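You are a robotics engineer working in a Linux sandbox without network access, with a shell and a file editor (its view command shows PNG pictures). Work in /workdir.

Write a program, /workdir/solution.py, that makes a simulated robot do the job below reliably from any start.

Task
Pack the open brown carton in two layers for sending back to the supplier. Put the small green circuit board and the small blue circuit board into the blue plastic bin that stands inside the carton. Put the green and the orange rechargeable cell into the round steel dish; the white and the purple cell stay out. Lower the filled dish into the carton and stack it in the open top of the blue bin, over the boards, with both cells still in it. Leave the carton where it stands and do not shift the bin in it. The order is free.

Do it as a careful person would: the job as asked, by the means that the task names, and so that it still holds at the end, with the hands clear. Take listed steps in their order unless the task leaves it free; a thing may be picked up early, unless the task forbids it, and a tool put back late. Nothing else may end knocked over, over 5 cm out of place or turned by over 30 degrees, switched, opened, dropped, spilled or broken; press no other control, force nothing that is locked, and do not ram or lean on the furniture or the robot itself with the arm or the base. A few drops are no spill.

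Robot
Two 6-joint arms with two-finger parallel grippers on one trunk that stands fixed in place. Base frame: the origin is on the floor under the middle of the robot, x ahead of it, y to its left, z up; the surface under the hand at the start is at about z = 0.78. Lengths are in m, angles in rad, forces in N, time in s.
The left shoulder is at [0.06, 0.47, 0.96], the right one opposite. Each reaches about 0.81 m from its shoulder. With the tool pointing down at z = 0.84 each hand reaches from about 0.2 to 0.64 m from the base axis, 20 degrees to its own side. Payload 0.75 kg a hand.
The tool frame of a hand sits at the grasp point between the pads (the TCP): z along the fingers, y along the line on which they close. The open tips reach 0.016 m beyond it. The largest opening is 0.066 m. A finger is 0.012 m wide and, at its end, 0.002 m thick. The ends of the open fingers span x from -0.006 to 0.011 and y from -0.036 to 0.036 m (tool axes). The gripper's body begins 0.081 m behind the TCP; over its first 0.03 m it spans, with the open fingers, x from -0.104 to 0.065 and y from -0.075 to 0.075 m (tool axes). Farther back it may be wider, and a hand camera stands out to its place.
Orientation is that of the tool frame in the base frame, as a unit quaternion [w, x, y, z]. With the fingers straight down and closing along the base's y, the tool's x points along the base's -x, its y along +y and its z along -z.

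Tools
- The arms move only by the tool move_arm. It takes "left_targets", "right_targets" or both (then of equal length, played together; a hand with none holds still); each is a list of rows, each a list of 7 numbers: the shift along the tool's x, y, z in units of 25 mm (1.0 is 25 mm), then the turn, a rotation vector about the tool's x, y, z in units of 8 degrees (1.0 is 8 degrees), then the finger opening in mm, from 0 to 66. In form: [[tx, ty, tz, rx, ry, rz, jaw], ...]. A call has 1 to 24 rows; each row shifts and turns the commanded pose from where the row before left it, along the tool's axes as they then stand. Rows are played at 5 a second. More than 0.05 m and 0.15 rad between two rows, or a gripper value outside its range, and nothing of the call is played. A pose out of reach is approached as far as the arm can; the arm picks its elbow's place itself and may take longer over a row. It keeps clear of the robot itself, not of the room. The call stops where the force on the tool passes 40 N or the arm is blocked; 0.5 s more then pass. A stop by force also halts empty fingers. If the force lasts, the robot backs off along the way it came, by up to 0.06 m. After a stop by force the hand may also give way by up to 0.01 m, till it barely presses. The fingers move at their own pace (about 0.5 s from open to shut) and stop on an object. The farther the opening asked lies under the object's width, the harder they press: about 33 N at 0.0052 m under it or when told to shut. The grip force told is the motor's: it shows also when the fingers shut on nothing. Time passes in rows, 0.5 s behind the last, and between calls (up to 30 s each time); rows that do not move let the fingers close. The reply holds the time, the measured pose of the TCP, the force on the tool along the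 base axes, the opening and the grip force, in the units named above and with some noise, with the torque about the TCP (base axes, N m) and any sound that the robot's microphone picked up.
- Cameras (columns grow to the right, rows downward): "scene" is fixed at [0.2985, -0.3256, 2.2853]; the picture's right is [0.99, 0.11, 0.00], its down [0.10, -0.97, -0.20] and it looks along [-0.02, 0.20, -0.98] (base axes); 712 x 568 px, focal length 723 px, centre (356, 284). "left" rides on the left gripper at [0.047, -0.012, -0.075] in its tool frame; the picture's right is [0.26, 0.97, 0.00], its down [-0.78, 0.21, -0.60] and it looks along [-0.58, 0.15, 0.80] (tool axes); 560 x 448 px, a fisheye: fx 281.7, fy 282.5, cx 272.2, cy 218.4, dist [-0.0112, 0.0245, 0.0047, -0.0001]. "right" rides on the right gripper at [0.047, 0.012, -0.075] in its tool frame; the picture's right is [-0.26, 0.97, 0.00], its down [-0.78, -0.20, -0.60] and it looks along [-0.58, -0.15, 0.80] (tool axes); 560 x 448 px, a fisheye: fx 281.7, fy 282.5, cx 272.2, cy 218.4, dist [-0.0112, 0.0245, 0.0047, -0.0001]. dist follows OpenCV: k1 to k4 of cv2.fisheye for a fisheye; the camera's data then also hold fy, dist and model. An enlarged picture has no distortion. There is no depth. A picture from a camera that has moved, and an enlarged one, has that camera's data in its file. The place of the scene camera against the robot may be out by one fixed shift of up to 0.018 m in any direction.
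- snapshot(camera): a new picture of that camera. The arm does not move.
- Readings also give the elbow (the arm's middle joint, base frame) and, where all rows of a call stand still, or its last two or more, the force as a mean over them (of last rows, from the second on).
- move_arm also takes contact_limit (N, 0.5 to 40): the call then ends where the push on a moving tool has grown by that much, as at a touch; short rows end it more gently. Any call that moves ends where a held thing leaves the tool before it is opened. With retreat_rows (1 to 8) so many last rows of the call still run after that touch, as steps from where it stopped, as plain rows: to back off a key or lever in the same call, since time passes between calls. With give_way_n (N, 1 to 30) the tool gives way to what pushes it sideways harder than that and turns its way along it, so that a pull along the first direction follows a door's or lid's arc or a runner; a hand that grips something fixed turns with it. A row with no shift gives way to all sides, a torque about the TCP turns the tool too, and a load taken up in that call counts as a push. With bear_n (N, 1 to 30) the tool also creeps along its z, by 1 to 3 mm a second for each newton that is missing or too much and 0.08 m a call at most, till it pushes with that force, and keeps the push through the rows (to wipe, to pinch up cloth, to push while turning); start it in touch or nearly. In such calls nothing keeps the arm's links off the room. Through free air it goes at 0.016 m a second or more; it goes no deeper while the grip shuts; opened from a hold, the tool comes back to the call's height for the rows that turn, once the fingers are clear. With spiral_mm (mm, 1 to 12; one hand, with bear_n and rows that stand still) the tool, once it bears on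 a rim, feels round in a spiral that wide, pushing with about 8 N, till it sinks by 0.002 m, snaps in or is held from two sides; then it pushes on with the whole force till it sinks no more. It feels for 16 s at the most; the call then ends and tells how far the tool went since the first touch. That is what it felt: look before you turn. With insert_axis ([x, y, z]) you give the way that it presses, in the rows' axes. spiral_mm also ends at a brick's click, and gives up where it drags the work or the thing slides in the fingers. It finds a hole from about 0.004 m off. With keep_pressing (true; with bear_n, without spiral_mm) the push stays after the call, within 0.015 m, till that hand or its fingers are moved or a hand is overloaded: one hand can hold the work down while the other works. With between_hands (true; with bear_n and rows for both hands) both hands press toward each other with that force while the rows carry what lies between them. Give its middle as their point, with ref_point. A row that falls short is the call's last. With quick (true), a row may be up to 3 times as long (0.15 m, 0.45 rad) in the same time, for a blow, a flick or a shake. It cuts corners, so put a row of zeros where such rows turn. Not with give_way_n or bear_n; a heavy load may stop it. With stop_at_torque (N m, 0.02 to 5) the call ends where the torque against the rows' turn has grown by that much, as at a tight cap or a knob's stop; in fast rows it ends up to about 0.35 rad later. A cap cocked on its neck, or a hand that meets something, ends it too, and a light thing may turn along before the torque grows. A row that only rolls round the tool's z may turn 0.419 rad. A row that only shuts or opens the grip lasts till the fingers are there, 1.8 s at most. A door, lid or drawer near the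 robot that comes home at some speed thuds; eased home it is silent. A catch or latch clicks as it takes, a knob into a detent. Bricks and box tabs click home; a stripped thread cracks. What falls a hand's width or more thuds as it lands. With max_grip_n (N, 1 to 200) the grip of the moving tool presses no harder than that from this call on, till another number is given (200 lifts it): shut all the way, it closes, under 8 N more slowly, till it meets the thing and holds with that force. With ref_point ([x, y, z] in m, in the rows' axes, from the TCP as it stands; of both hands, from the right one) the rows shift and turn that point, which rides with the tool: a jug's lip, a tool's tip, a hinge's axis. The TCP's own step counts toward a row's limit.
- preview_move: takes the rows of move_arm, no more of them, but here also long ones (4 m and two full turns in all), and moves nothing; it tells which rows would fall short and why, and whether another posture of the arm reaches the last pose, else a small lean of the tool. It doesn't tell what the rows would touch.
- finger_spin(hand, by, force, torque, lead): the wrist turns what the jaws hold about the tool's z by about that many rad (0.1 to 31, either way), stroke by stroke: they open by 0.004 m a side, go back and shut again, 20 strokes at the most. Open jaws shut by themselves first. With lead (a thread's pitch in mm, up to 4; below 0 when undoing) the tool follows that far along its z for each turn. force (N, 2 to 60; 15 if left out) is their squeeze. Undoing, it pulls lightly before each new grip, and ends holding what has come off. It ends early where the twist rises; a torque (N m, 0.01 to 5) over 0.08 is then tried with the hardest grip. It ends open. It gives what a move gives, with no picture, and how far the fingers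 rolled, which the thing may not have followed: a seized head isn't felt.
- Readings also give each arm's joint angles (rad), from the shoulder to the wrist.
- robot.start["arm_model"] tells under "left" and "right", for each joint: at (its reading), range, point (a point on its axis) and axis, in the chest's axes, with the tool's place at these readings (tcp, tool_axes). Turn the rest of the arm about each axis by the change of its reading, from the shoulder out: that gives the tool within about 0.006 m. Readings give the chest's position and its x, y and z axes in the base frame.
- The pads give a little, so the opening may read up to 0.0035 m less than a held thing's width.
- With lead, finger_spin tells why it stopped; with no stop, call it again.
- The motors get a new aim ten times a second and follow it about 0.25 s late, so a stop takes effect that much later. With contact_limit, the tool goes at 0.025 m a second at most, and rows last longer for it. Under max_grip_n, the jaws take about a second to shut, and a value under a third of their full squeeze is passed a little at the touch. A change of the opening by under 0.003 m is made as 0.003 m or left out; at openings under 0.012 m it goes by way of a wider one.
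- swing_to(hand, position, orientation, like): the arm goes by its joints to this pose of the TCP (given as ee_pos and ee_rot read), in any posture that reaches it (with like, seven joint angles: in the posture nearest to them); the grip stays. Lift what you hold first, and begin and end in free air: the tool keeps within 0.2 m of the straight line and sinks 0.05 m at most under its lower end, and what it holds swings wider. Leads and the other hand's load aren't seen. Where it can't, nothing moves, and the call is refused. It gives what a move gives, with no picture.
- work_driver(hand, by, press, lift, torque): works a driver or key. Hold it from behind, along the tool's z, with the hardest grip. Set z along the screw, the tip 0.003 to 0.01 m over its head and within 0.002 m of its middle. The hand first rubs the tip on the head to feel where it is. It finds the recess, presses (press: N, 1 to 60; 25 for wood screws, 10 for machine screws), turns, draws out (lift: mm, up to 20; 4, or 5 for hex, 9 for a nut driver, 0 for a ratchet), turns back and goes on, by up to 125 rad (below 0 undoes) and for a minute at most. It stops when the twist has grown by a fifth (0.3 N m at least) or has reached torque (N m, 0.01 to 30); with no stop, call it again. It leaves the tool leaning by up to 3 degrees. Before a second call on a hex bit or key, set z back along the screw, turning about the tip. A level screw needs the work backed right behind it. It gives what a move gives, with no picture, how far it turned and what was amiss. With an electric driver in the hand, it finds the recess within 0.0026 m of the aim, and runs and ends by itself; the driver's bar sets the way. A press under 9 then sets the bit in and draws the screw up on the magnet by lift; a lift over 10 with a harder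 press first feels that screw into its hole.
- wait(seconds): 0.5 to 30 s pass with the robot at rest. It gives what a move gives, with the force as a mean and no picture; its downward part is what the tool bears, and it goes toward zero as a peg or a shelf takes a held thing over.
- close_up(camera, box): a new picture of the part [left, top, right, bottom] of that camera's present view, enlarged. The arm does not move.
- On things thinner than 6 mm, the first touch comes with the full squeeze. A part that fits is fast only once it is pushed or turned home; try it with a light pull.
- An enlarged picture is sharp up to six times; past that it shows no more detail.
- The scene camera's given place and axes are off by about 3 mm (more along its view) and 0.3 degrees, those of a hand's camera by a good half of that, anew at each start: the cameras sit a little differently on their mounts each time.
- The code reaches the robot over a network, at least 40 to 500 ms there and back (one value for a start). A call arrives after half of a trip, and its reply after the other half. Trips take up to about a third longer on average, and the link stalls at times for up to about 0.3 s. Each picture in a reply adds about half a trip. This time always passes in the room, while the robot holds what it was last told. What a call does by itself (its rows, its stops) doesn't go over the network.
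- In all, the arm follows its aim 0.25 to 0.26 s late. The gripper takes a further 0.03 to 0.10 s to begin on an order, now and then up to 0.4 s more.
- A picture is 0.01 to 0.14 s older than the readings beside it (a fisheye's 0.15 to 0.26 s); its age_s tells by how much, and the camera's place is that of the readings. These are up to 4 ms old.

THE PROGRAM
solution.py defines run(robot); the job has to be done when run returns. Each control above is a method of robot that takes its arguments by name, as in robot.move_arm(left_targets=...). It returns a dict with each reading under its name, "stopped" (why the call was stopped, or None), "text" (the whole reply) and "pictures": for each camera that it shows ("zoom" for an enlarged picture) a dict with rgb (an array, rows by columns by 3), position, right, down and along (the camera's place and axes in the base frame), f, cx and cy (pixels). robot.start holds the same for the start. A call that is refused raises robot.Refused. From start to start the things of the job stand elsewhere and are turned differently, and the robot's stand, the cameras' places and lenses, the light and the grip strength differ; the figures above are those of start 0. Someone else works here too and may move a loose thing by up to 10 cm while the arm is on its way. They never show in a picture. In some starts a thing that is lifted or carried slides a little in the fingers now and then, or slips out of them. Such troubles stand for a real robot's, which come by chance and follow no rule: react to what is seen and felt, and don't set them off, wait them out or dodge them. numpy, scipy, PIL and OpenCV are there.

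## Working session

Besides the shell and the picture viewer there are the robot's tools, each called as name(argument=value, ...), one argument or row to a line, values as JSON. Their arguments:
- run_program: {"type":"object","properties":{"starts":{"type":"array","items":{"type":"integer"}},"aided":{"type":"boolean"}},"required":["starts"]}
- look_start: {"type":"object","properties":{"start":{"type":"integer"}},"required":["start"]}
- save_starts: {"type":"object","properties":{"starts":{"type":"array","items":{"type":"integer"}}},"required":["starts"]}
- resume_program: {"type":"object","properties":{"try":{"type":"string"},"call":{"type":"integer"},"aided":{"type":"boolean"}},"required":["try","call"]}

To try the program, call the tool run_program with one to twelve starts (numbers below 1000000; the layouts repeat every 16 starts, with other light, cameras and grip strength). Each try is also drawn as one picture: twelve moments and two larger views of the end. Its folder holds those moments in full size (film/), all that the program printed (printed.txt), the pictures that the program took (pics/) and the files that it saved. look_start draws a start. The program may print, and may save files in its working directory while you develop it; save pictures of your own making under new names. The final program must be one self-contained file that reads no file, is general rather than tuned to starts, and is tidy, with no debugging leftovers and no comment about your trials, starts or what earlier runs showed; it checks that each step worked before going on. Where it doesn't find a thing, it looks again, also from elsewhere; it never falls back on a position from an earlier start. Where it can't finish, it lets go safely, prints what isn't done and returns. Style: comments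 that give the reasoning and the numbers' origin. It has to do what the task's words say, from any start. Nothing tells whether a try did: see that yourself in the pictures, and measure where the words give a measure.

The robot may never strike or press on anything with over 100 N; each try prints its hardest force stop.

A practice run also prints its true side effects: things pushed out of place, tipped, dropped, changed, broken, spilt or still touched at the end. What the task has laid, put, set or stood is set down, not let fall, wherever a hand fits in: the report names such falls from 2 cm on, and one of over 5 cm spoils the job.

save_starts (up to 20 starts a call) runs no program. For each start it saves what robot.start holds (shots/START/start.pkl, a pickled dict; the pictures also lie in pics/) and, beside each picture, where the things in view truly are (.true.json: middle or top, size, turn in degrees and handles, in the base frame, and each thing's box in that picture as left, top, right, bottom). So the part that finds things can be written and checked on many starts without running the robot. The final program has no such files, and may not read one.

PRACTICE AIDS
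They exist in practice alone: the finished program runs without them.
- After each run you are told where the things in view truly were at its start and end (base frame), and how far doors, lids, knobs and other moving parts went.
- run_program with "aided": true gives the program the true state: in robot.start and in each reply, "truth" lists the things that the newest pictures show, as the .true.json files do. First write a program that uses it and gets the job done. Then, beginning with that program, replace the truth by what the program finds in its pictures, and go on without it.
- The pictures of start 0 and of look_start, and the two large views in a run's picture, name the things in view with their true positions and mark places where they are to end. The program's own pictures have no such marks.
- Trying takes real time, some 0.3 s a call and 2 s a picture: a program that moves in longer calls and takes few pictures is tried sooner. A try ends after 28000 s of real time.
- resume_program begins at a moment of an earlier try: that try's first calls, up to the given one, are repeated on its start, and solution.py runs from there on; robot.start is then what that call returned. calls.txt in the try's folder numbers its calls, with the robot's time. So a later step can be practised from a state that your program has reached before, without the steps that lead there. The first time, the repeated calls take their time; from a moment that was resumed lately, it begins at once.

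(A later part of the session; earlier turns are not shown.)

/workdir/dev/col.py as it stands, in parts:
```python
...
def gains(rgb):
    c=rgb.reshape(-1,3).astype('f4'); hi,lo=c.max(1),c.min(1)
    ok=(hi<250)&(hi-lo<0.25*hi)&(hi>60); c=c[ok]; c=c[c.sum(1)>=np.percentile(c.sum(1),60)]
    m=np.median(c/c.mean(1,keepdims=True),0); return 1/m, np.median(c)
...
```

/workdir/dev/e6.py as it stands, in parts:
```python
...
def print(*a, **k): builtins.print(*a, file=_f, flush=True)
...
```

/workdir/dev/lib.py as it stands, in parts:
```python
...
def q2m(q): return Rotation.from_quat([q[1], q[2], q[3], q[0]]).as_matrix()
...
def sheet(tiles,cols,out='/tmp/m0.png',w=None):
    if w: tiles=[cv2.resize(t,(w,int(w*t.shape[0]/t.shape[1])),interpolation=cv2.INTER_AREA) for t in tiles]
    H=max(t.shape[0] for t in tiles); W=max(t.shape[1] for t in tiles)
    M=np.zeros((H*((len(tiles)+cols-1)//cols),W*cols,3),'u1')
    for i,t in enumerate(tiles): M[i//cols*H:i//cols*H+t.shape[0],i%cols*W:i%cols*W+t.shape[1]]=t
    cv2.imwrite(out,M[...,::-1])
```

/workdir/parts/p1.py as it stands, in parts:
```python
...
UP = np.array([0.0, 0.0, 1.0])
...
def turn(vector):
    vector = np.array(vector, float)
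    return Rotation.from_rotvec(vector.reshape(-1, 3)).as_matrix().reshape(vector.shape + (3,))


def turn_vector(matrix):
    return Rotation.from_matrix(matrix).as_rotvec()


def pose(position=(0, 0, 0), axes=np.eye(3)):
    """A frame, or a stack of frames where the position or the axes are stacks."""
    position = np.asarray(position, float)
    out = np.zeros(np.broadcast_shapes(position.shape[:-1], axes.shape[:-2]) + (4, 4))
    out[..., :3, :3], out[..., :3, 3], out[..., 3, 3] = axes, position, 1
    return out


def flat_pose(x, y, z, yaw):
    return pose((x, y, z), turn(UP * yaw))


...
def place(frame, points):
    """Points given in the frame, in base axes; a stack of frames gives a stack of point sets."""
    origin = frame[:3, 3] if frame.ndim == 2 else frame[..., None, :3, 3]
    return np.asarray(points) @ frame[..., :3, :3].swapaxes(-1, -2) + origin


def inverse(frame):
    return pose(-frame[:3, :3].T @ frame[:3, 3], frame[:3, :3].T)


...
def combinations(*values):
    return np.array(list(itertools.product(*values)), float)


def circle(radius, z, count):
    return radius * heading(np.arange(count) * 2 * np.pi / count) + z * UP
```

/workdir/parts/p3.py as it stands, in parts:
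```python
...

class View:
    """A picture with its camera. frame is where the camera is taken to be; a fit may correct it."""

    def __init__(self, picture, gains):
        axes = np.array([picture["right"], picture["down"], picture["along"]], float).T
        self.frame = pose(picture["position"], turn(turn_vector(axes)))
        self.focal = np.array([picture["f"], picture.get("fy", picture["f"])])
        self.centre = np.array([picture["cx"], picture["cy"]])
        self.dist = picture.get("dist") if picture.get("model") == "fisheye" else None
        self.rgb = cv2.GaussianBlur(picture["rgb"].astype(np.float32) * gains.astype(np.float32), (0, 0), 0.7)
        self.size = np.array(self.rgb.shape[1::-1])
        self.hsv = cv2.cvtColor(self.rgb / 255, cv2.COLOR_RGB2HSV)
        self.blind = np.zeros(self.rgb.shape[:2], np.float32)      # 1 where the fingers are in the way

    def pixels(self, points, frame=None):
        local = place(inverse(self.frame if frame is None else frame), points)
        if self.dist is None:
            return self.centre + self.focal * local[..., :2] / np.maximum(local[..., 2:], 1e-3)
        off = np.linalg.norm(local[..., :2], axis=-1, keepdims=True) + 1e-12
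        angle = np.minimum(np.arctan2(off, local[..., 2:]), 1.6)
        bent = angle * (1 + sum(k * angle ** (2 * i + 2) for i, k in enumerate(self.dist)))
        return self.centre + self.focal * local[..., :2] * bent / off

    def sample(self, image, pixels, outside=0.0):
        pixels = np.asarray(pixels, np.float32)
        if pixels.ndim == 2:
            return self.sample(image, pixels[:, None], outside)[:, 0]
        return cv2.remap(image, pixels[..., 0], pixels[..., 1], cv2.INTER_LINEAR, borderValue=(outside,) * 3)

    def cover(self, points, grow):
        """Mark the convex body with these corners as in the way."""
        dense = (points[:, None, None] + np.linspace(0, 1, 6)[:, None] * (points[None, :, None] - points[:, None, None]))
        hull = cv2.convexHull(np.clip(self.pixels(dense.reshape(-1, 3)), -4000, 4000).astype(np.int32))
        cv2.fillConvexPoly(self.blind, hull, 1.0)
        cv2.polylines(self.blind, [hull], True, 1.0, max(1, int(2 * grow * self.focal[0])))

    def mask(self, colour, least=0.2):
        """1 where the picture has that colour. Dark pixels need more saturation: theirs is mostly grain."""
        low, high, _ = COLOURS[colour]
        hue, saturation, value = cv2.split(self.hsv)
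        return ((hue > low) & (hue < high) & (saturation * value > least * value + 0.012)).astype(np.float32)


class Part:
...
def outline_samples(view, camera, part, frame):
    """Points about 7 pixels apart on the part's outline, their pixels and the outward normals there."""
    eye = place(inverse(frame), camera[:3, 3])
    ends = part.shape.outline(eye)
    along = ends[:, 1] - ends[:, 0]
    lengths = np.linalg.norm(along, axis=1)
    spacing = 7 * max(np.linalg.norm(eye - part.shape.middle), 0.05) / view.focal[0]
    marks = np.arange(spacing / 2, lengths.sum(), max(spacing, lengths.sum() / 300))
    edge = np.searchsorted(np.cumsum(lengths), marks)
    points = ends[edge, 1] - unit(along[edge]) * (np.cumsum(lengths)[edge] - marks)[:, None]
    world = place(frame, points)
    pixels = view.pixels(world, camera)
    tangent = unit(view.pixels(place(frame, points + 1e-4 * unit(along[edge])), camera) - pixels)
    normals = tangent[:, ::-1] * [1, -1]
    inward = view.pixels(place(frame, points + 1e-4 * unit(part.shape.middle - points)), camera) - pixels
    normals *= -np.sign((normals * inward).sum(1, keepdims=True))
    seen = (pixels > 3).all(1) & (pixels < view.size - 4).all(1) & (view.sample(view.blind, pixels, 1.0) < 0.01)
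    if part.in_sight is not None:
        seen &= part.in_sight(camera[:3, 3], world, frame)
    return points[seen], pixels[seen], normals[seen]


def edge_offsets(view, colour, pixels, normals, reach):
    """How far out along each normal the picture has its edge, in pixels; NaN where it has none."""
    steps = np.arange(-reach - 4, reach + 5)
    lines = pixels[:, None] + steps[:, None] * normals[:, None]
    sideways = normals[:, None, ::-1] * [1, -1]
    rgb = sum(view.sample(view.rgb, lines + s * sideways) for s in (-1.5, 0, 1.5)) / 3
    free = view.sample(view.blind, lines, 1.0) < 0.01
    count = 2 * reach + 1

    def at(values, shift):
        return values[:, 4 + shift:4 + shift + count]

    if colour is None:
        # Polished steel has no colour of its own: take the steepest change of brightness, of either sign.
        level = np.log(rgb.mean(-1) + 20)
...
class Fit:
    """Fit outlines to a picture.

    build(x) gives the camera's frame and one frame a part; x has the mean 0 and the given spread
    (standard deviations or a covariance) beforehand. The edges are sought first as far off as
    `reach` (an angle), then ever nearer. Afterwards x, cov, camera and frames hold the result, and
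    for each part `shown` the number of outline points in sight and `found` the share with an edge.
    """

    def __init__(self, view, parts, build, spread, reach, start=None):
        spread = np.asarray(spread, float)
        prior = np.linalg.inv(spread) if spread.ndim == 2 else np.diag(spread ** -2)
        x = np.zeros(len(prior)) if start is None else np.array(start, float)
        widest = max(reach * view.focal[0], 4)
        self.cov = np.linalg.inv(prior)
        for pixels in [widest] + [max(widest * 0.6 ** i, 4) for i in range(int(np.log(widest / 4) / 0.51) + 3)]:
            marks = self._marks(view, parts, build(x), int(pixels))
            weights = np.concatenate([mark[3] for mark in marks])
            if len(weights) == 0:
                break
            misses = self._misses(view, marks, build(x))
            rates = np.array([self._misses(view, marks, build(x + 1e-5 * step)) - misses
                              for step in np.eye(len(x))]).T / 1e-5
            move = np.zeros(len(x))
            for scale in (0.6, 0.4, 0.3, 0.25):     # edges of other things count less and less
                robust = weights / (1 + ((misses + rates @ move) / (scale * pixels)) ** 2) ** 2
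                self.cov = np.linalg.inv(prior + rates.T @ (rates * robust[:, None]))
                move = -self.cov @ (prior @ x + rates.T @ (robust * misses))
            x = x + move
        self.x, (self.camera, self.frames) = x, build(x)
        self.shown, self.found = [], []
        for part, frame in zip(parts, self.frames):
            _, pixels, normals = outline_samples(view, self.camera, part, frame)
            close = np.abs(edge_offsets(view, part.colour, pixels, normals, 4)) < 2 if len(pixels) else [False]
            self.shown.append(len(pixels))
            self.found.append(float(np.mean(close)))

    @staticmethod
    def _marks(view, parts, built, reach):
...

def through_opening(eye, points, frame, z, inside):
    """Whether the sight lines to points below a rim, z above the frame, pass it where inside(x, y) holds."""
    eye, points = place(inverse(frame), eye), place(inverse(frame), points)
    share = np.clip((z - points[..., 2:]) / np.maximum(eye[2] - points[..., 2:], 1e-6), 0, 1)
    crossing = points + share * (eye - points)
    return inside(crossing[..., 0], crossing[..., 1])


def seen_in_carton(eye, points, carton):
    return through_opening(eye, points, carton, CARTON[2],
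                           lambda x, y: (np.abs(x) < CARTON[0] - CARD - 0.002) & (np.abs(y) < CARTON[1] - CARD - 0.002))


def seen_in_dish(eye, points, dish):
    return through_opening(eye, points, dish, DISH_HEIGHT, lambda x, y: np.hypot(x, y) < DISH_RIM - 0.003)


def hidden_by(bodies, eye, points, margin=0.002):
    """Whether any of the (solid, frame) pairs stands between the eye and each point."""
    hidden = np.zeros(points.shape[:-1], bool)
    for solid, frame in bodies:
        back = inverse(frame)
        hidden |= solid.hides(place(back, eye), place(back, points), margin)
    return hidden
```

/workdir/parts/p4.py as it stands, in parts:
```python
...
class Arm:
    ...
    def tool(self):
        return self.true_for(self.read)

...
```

View /tmp/m0.png

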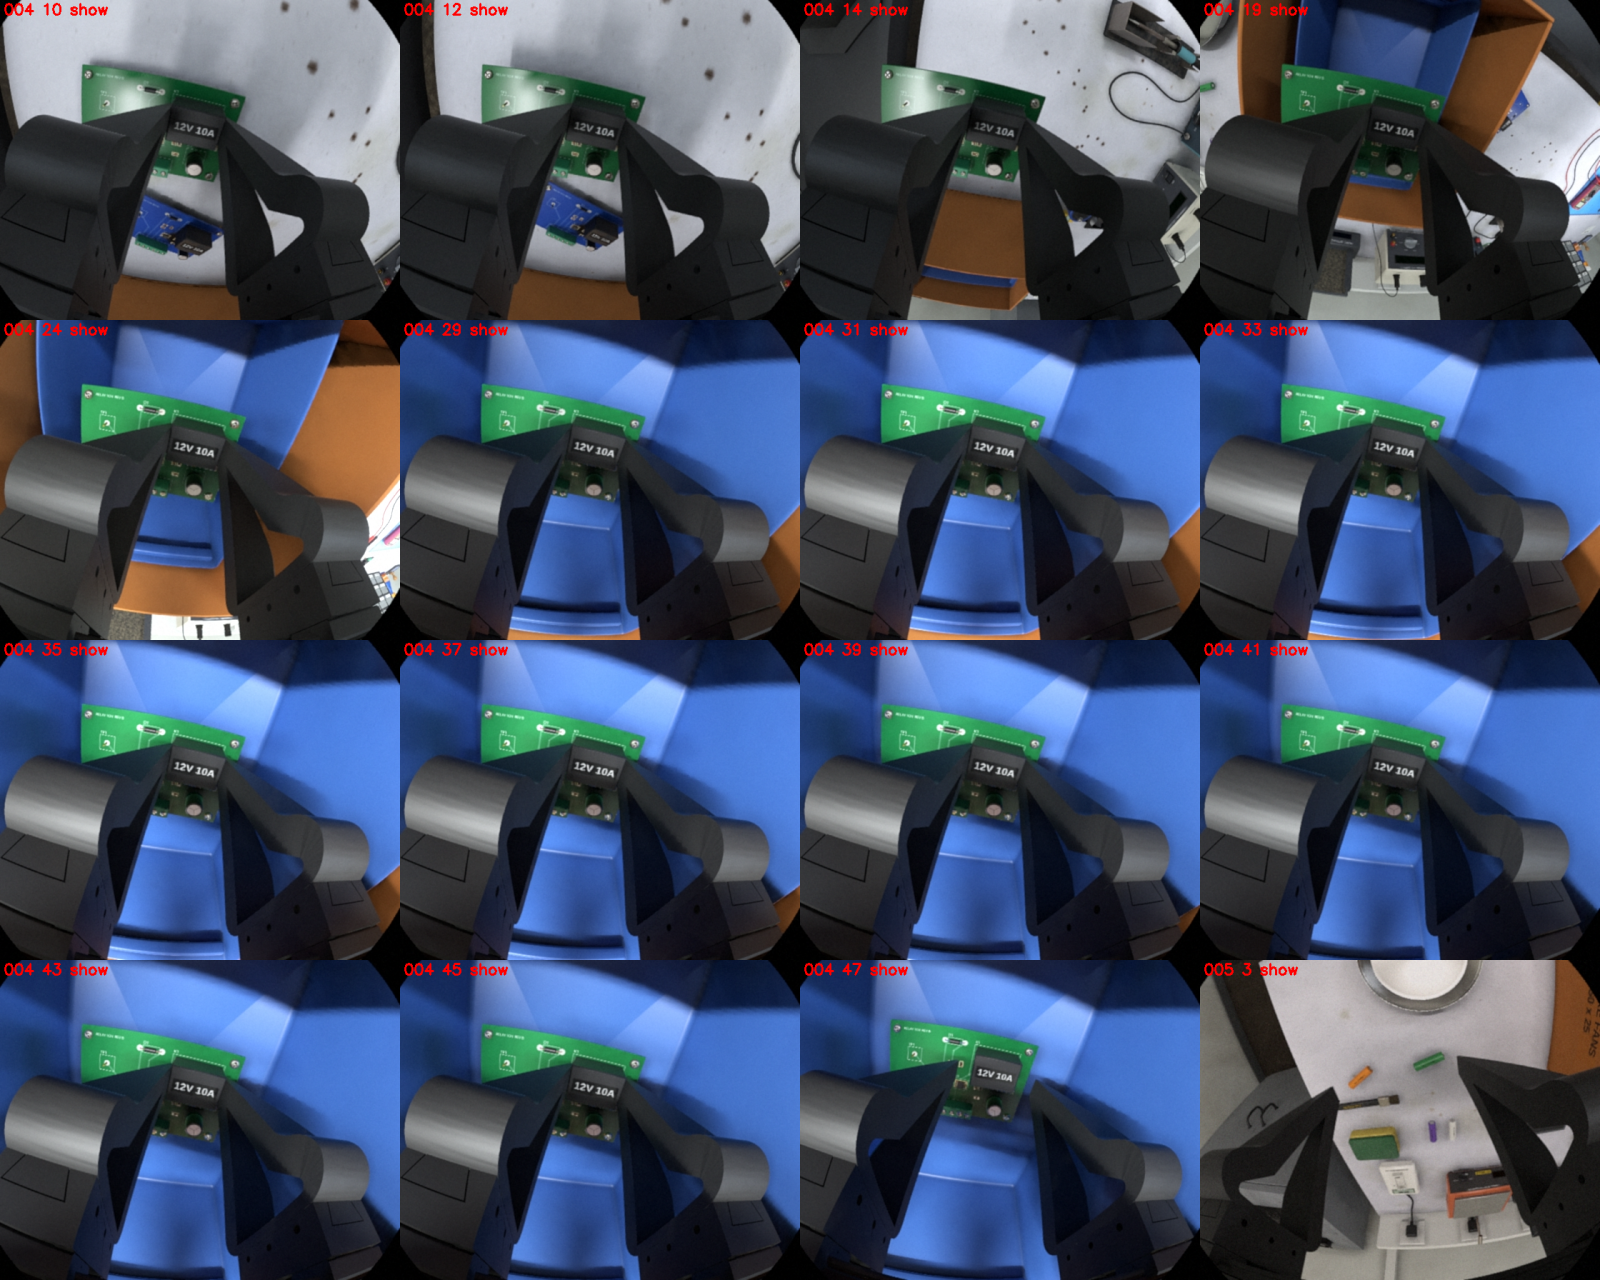

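```bash
cd /workdir; cat > parts/p2.py <<'E'


# ---------------------------------------------------------------- shapes
# Sizes in m, measured on enlarged pictures of the things. Each thing's origin is the middle
# of its foot; a cell's is its centre, with its axis along x.

BENCH = 0.78                                    # height of the bench, from the robot's description
CARTON = np.array([0.125, 0.105, 0.180])        # half length, half width, height
CARD = 0.004                                    # thickness of the carton's walls and floor
BIN = np.array([0.1175, 0.075, 0.125])          # half length and half width at the rim, height
BIN_TOP_INSIDE = np.array([0.105, 0.0715])      # free half sizes at the rim (a ledge takes some length)
BIN_FLOOR_INSIDE = np.array([0.107, 0.064])     # and at the floor: the walls slope
BIN_FLOOR = 0.004
BOARD = np.array([0.045, 0.030, 0.007])         # half length, half width, height of its face on the spacers
RELAY = np.array([0.0222, 0.0116, 0.022])       # middle of the relay's top on the board
RELAY_HALF = np.array([0.0125, 0.0095])
CELL_HALF, CELL_RADIUS = 0.025, 0.007
DISH_RIM, DISH_HEIGHT = 0.075, 0.042            # radius and height of the rim
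DISH_FLOOR_RADIUS, DISH_FLOOR = 0.0628, 0.014   # the floor stands this high on the dish's foot
DISH_FOOT_RADIUS = 0.045
DISH_SEAT = 0.090                               # its foot's height in the bin's frame when it hangs in the bin's top


class Solid:
    """A convex body: it hides what lies behind it, and its outline can be fitted to a picture."""

    def __init__(self, points):
        hull = ConvexHull(points)
        self.points, self.middle = points, points.mean(0)
        self.planes = np.unique(hull.equations.round(9), axis=0)
        self.triangles = points[hull.simplices]
        edges = np.array([(*np.intersect1d(hull.simplices[a], hull.simplices[b]), a, b)
                          for a, near in enumerate(hull.neighbors) for b in near
                          if a < b and hull.equations[a, :3] @ hull.equations[b, :3] < 0.9999])
        self.ends, self.faces = points[edges[:, :2]], hull.equations[edges[:, 2:]]

    def outline(self, eye):
        """The edges between a face that the eye sees and one that it doesn't."""
        facing = self.faces[..., :3] @ eye + self.faces[..., 3] > 0
        return self.ends[facing[:, 0] != facing[:, 1]]

    def hides(self, eye, points, margin):
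        """Whether the sight lines to the points pass through the body, grown by the margin."""
        height = self.planes[:, :3] @ eye + self.planes[:, 3] - margin
        rate = (points - eye) @ self.planes[:, :3].T
        crossing = -height / np.where(np.abs(rate) < 1e-12, 1e-12, rate)
        enter = np.where(rate < 0, crossing, 0.0).max(-1)
        leave = np.where(rate >= 0, crossing, 1.0).min(-1)
        return np.maximum(enter, 0) < np.minimum(leave, 1)


class Line:
    """A curve through the points, such as a rim."""

    def __init__(self, points, closed=True):
        self.middle = points.mean(0)
        self.ends = np.stack([points, np.roll(points, -1, 0)], 1)[:None if closed else -1]

    def outline(self, eye):
        return self.ends


def box(half_x, half_y, low, high):
    return combinations((-half_x, half_x), (-half_y, half_y), (low, high))


def rectangle(half_x, half_y, z):
    return Line(combinations((-half_x, half_x), (-half_y, half_y), (z,))[[0, 1, 3, 2]])


def edge_points(shapes, spacing):
    """Points along all edges of the shapes."""
    points = np.vstack([np.linspace(first, second, int(np.linalg.norm(second - first) / spacing) + 2)
                        for shape in shapes for first, second in shape.ends])
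    return np.unique(points.round(5), axis=0)


def patch(half_x, half_y, middle):
    """Points that cover a level rectangle."""
    return combinations(np.linspace(-half_x, half_x, 9), np.linspace(-half_y, half_y, 5), (0,)) + middle


CARTON_BODY = Solid(box(*CARTON[:2], 0, CARTON[2]))
BIN_RIM = rectangle(*BIN)
BOARD_PLATE = Solid(box(*BOARD[:2], BOARD[2] - 0.0016, BOARD[2]))
BOARD_BODY = Solid(box(*BOARD[:2], 0, BOARD[2]))
RELAY_BODY = Solid(box(*RELAY_HALF, BOARD[2], RELAY[2]) + [RELAY[0], RELAY[1], 0])
TERMINAL_BODY = Solid(combinations((-0.017, 0.014), (-0.027, -0.020), (BOARD[2], 0.0175)))
CELL_BODY = Solid(np.vstack([circle(CELL_RADIUS, z, 12) for z in (-CELL_HALF, CELL_HALF)])[:, [2, 0, 1]])
DISH_RIM_LINE = Line(circle(DISH_RIM - 0.0005, DISH_HEIGHT - 0.0005, 72))
DISH_FLOOR_LINE = Line(circle(DISH_FLOOR_RADIUS, DISH_FLOOR + 0.001, 72))
DISH_BODY = Solid(np.vstack([circle(DISH_RIM, DISH_HEIGHT, 16), circle(DISH_FLOOR_RADIUS, DISH_FLOOR - 0.002, 16),
                             circle(DISH_FOOT_RADIUS, 0, 16)]))

# The hand, in tool axes, from enlarged side views of the gripper; they agree with the robot's description.
TIP = 0.016             # the fingertips reach this far beyond the TCP
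PAD_X = 0.004           # the middle of the pads lies this far off the TCP along the tool's x
# The finger on the +y side, its pad at y = 0. It widens from 11 x 2 mm at the tip to 56 x 27 mm at its root.
FINGER = np.vstack([combinations((PAD_X - wide, PAD_X + wide), (inner, outer), (z,)) for z, wide, inner, outer in
                    ((TIP, 0.0055, 0.0, 0.002), (-0.030, 0.020, 0.003, 0.023), (-0.052, 0.028, 0.005, 0.027),
                     (-0.072, 0.022, 0.005, 0.027))])
FINGERS = {side: Solid(FINGER * [1, side, 1]) for side in (-1, 1)}
# Its outline near the tip, as the hand's camera sees it.
FINGER_OUTLINE = np.array([(-0.0149, 0.0037, -0.0218), (-0.0012, 0, TIP), (0.009, 0, TIP), (0.0152, 0.0161, -0.017)])
HAND_BODY = [Solid(points) for points in (
    combinations((-0.018, 0.018), (-0.075, 0.075), (-0.072, -0.100)),           # the fingers' rail
    combinations((-0.040, 0.032), (-0.045, 0.045), (-0.085, -0.105)),           # and its back
    combinations((0.020, 0.065), (-0.024, 0.024), (-0.070, -0.098)),            # the camera
    combinations((-0.042, 0.022), (-0.030, 0.030), (-0.100, -0.225)),           # the wrist
    combinations((-0.070, -0.030), (-0.020, 0.020), (-0.112, -0.135)),          # a bracket, and the block on it
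    np.array([(x, y, z) for y in (-0.023, 0.023)
              for x, z in ((-0.106, -0.094), (-0.117, -0.116), (-0.075, -0.136), (-0.064, -0.113))]))]
HAND_POINTS = edge_points(HAND_BODY, 0.012)
FINGER_POINTS = edge_points([FINGERS[1]], 0.012)


def finger_points(opening):
    """Points on both fingers' edges; a stack of openings gives a stack of them."""
    one = FINGER_POINTS + np.asarray(opening)[..., None, None] * [0, 0.5, 0]
    return np.concatenate([one, one * [1, -1, 1]], -2)
E
python - <<'E'
s=open('/workdir/parts/p3.py').read()
a=s.index('class View:'); b=s.index('    def pixels(')
s=s[:a]+'''class View:
    """A picture with its camera. `frame` is where the camera is taken to be; a fit may correct it."""

    def __init__(self, picture, gains):
        axes = np.array([picture["right"], picture["down"], picture["along"]], float).T
        self.frame = pose(picture["position"], turn(turn_vector(axes)))
        self.focal = np.array([picture["f"], picture.get("fy", picture["f"])])
        self.centre = np.array([picture["cx"], picture["cy"]])
        self.dist = picture.get("dist") if picture.get("model") == "fisheye" else None
        self.rgb = cv2.GaussianBlur(picture["rgb"].astype(np.float32) * gains.astype(np.float32), (0, 0), 0.7)
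        self.size = np.array(self.rgb.shape[1::-1])
        self.hsv = cv2.cvtColor(self.rgb / 255, cv2.COLOR_RGB2HSV)
        self.blind = np.zeros(self.rgb.shape[:2], np.float32)      # 1 where the hand or its load is in the way

'''+s[b:]
a=s.index('    def cover('); b=s.index('    def mask(')
s=s[:a]+'''    def free(self, pixels):
        return self.sample(self.blind, pixels, 1.0) < 0.01

    def cover(self, solid, frame, grow):
        """Mark the body as in the way, and `grow` pixels around it. Its edges are curved in a fisheye."""
        sides = np.linspace(solid.triangles, np.roll(solid.triangles, -1, 1), 6, axis=2)
        for outline in self.pixels(place(frame, sides.reshape(len(sides), -1, 3))).astype(np.int32):
            cv2.fillPoly(self.blind, [outline], 1.0)
            cv2.polylines(self.blind, [outline], True, 1.0, 2 * grow)

'''+s[b:]
s=s.replace("(view.sample(view.blind, pixels, 1.0) < 0.01)","view.free(pixels)").replace("free = view.sample(view.blind, lines, 1.0) < 0.01","free = view.free(lines)")
a=s.index('def through_opening(')
s=s[:a]+'''def through_opening(eye, points, frame, z, inside):
    """Whether the sight lines to points below a rim, z above the frame, pass it where inside(x, y) holds."""
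    eye, points = place(inverse(frame), eye), place(inverse(frame), points)
    share = np.clip((z - points[..., 2:]) / np.maximum(eye[2] - points[..., 2:], 1e-6), 0, 1)
    crossing = points + share * (eye - points)
    return inside(crossing[..., 0], crossing[..., 1]) | (points[..., 2] > z) | (eye[2] < z)


def seen_in_box(eye, points, frame, half_x, half_y, z):
    return through_opening(eye, points, frame, z, lambda x, y: (np.abs(x) < half_x - 0.002) & (np.abs(y) < half_y - 0.002))


def seen_in_dish(eye, points, dish):
    return through_opening(eye, points, dish, DISH_HEIGHT, lambda x, y: np.hypot(x, y) < DISH_RIM - 0.003)


def hidden_by(solids, frame, eye, points, margin=0.002):
    """Whether any of the solids, standing at the frame, is between the eye and each point."""
    back = inverse(frame)
    return np.any([solid.hides(place(back, eye), place(back, points), margin) for solid in solids], 0)


GRID = 0.0025


class Surface:
    """A level area as a picture shows it, laid out on a grid: here patterns are sought."""

    def __init__(self, view, frame, half, in_sight):
        self.view, self.frame, self.in_sight = view, frame, in_sight
        self.grid = np.stack(np.meshgrid(*(np.arange(-h, h, GRID) for h in half), 0.0, indexing="ij"), -1)[:, :, 0]

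    def layer(self, image, z):
        """The image as it lies z above the area, and where that is in sight."""
        points = place(self.frame, self.grid + z * UP)
        pixels = self.view.pixels(points)
        return self.view.sample(image, pixels), self.view.free(pixels) & self.in_sight(self.view.frame[:3, 3], points)

    @staticmethod
    def mean_over(layer, points, weights=1.0):
        """For each grid point, the layer's mean over the points laid around it."""
        cells = np.rint(points[:, :2] / GRID).astype(int)
        reach = np.abs(cells).max()
        kernel = np.zeros((2 * reach + 1,) * 2, np.float32)
        np.add.at(kernel, tuple((cells + reach).T), weights / len(points))
        return cv2.filter2D(layer.astype(np.float32), -1, kernel, borderType=cv2.BORDER_CONSTANT)

    def colour_match(self, pattern, yaws):
        """A pattern lists (points, colour, whether they have it); the score is the product of the shares that agree."""
        scores = np.ones((len(yaws),) + self.grid.shape[:2], np.float32)
        for points, colour, has in pattern:
            mask, seen = self.layer(self.view.mask(colour, 0.14), points[0, 2])
            agrees = np.where(seen, mask if has else 1 - mask, 0.4 if has else 0.7)     # what is hidden may agree
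            for score, yaw in zip(scores, yaws):
                score *= self.mean_over(agrees, points @ turn(UP * yaw).T)
        return scores.max(0), yaws[scores.argmax(0)]

    def ring_match(self, rings):
        """For rings (radius, z): how well the picture's edges run along them, whichever side is brighter."""
        score = 0
        for radius, z in rings:
            level, seen = self.layer(np.log(self.view.rgb.mean(-1) + 20), z)
            along_x, along_y = np.gradient(level)
            # Squaring doubles an edge's angle, which makes both signs alike; faint edges count less.
            edges = seen * (along_x + 1j * along_y) ** 2 / (along_x ** 2 + along_y ** 2 + 0.02 ** 2)
            points = circle(radius, 0, 180)
            doubled = ((points[:, 0] + 1j * points[:, 1]) / radius) ** 2
            score += self.mean_over(edges.real, points, doubled.real) + self.mean_over(edges.imag, points, doubled.imag)
        return score / len(rings), np.zeros_like(score)

    def best_places(self, scores, yaws, least, z):
        """The frames at the three best scores that are at least 2 cm apart."""
        places = []
        while len(places) < 3 and scores.max() > least:
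            best = np.unravel_index(scores.argmax(), scores.shape)
            places.append(self.frame @ flat_pose(*self.grid[best][:2], z, yaws[best]))
            scores = scores * (np.linalg.norm(self.grid - self.grid[best], axis=-1) > 0.02)
        return places
'''
s=s.replace('''            self.shown.append(len(pixels))
            self.found.append(float(np.mean(close)))
''','''            self.shown.append(len(pixels))
            self.found.append(float(np.mean(close)))
        self.share = np.dot(self.shown, self.found) / max(sum(self.shown), 1)
''')
s=s.replace('''    for each part `shown` the number of outline points in sight and `found` the share with an edge.
''','''    for each part `shown` the number of outline points in sight and `found` the share with an edge
    (`share` is that of all parts together).
''')
open('/workdir/parts/p3.py','w').write(s)
E
python - <<'E'
exec(open('/workdir/dev/lib.py').read())
print(len(HAND_POINTS),len(FINGER_POINTS)*2)
tiles=[]
for run,idx in (('004_start0',(10,47)),('005_start0',(3,))):
    log=pickle.load(open(f'/workdir/runs/{run}/log.pkl','rb'))
    for i,(tag,r) in enumerate(log):
        if 'left_ee_pos' in r: last=r
        if i in idx:
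            side=list(r['pictures'])[0]; v=View(r['pictures'][side],np.ones(3)); tool=pose(last[side+'_ee_pos'],q2m(last[side+'_ee_rot']))
            for s in (-1,1): v.cover(FINGERS[s],tool@pose((0,s*last[side+'_opening']/2,0)),4)
            im=r['pictures'][side]['rgb'].copy(); im[v.blind>0]=im[v.blind>0]//2+[90,0,0]; tiles.append(im)
sheet(tiles,3)
E
```

```text
344 198
```

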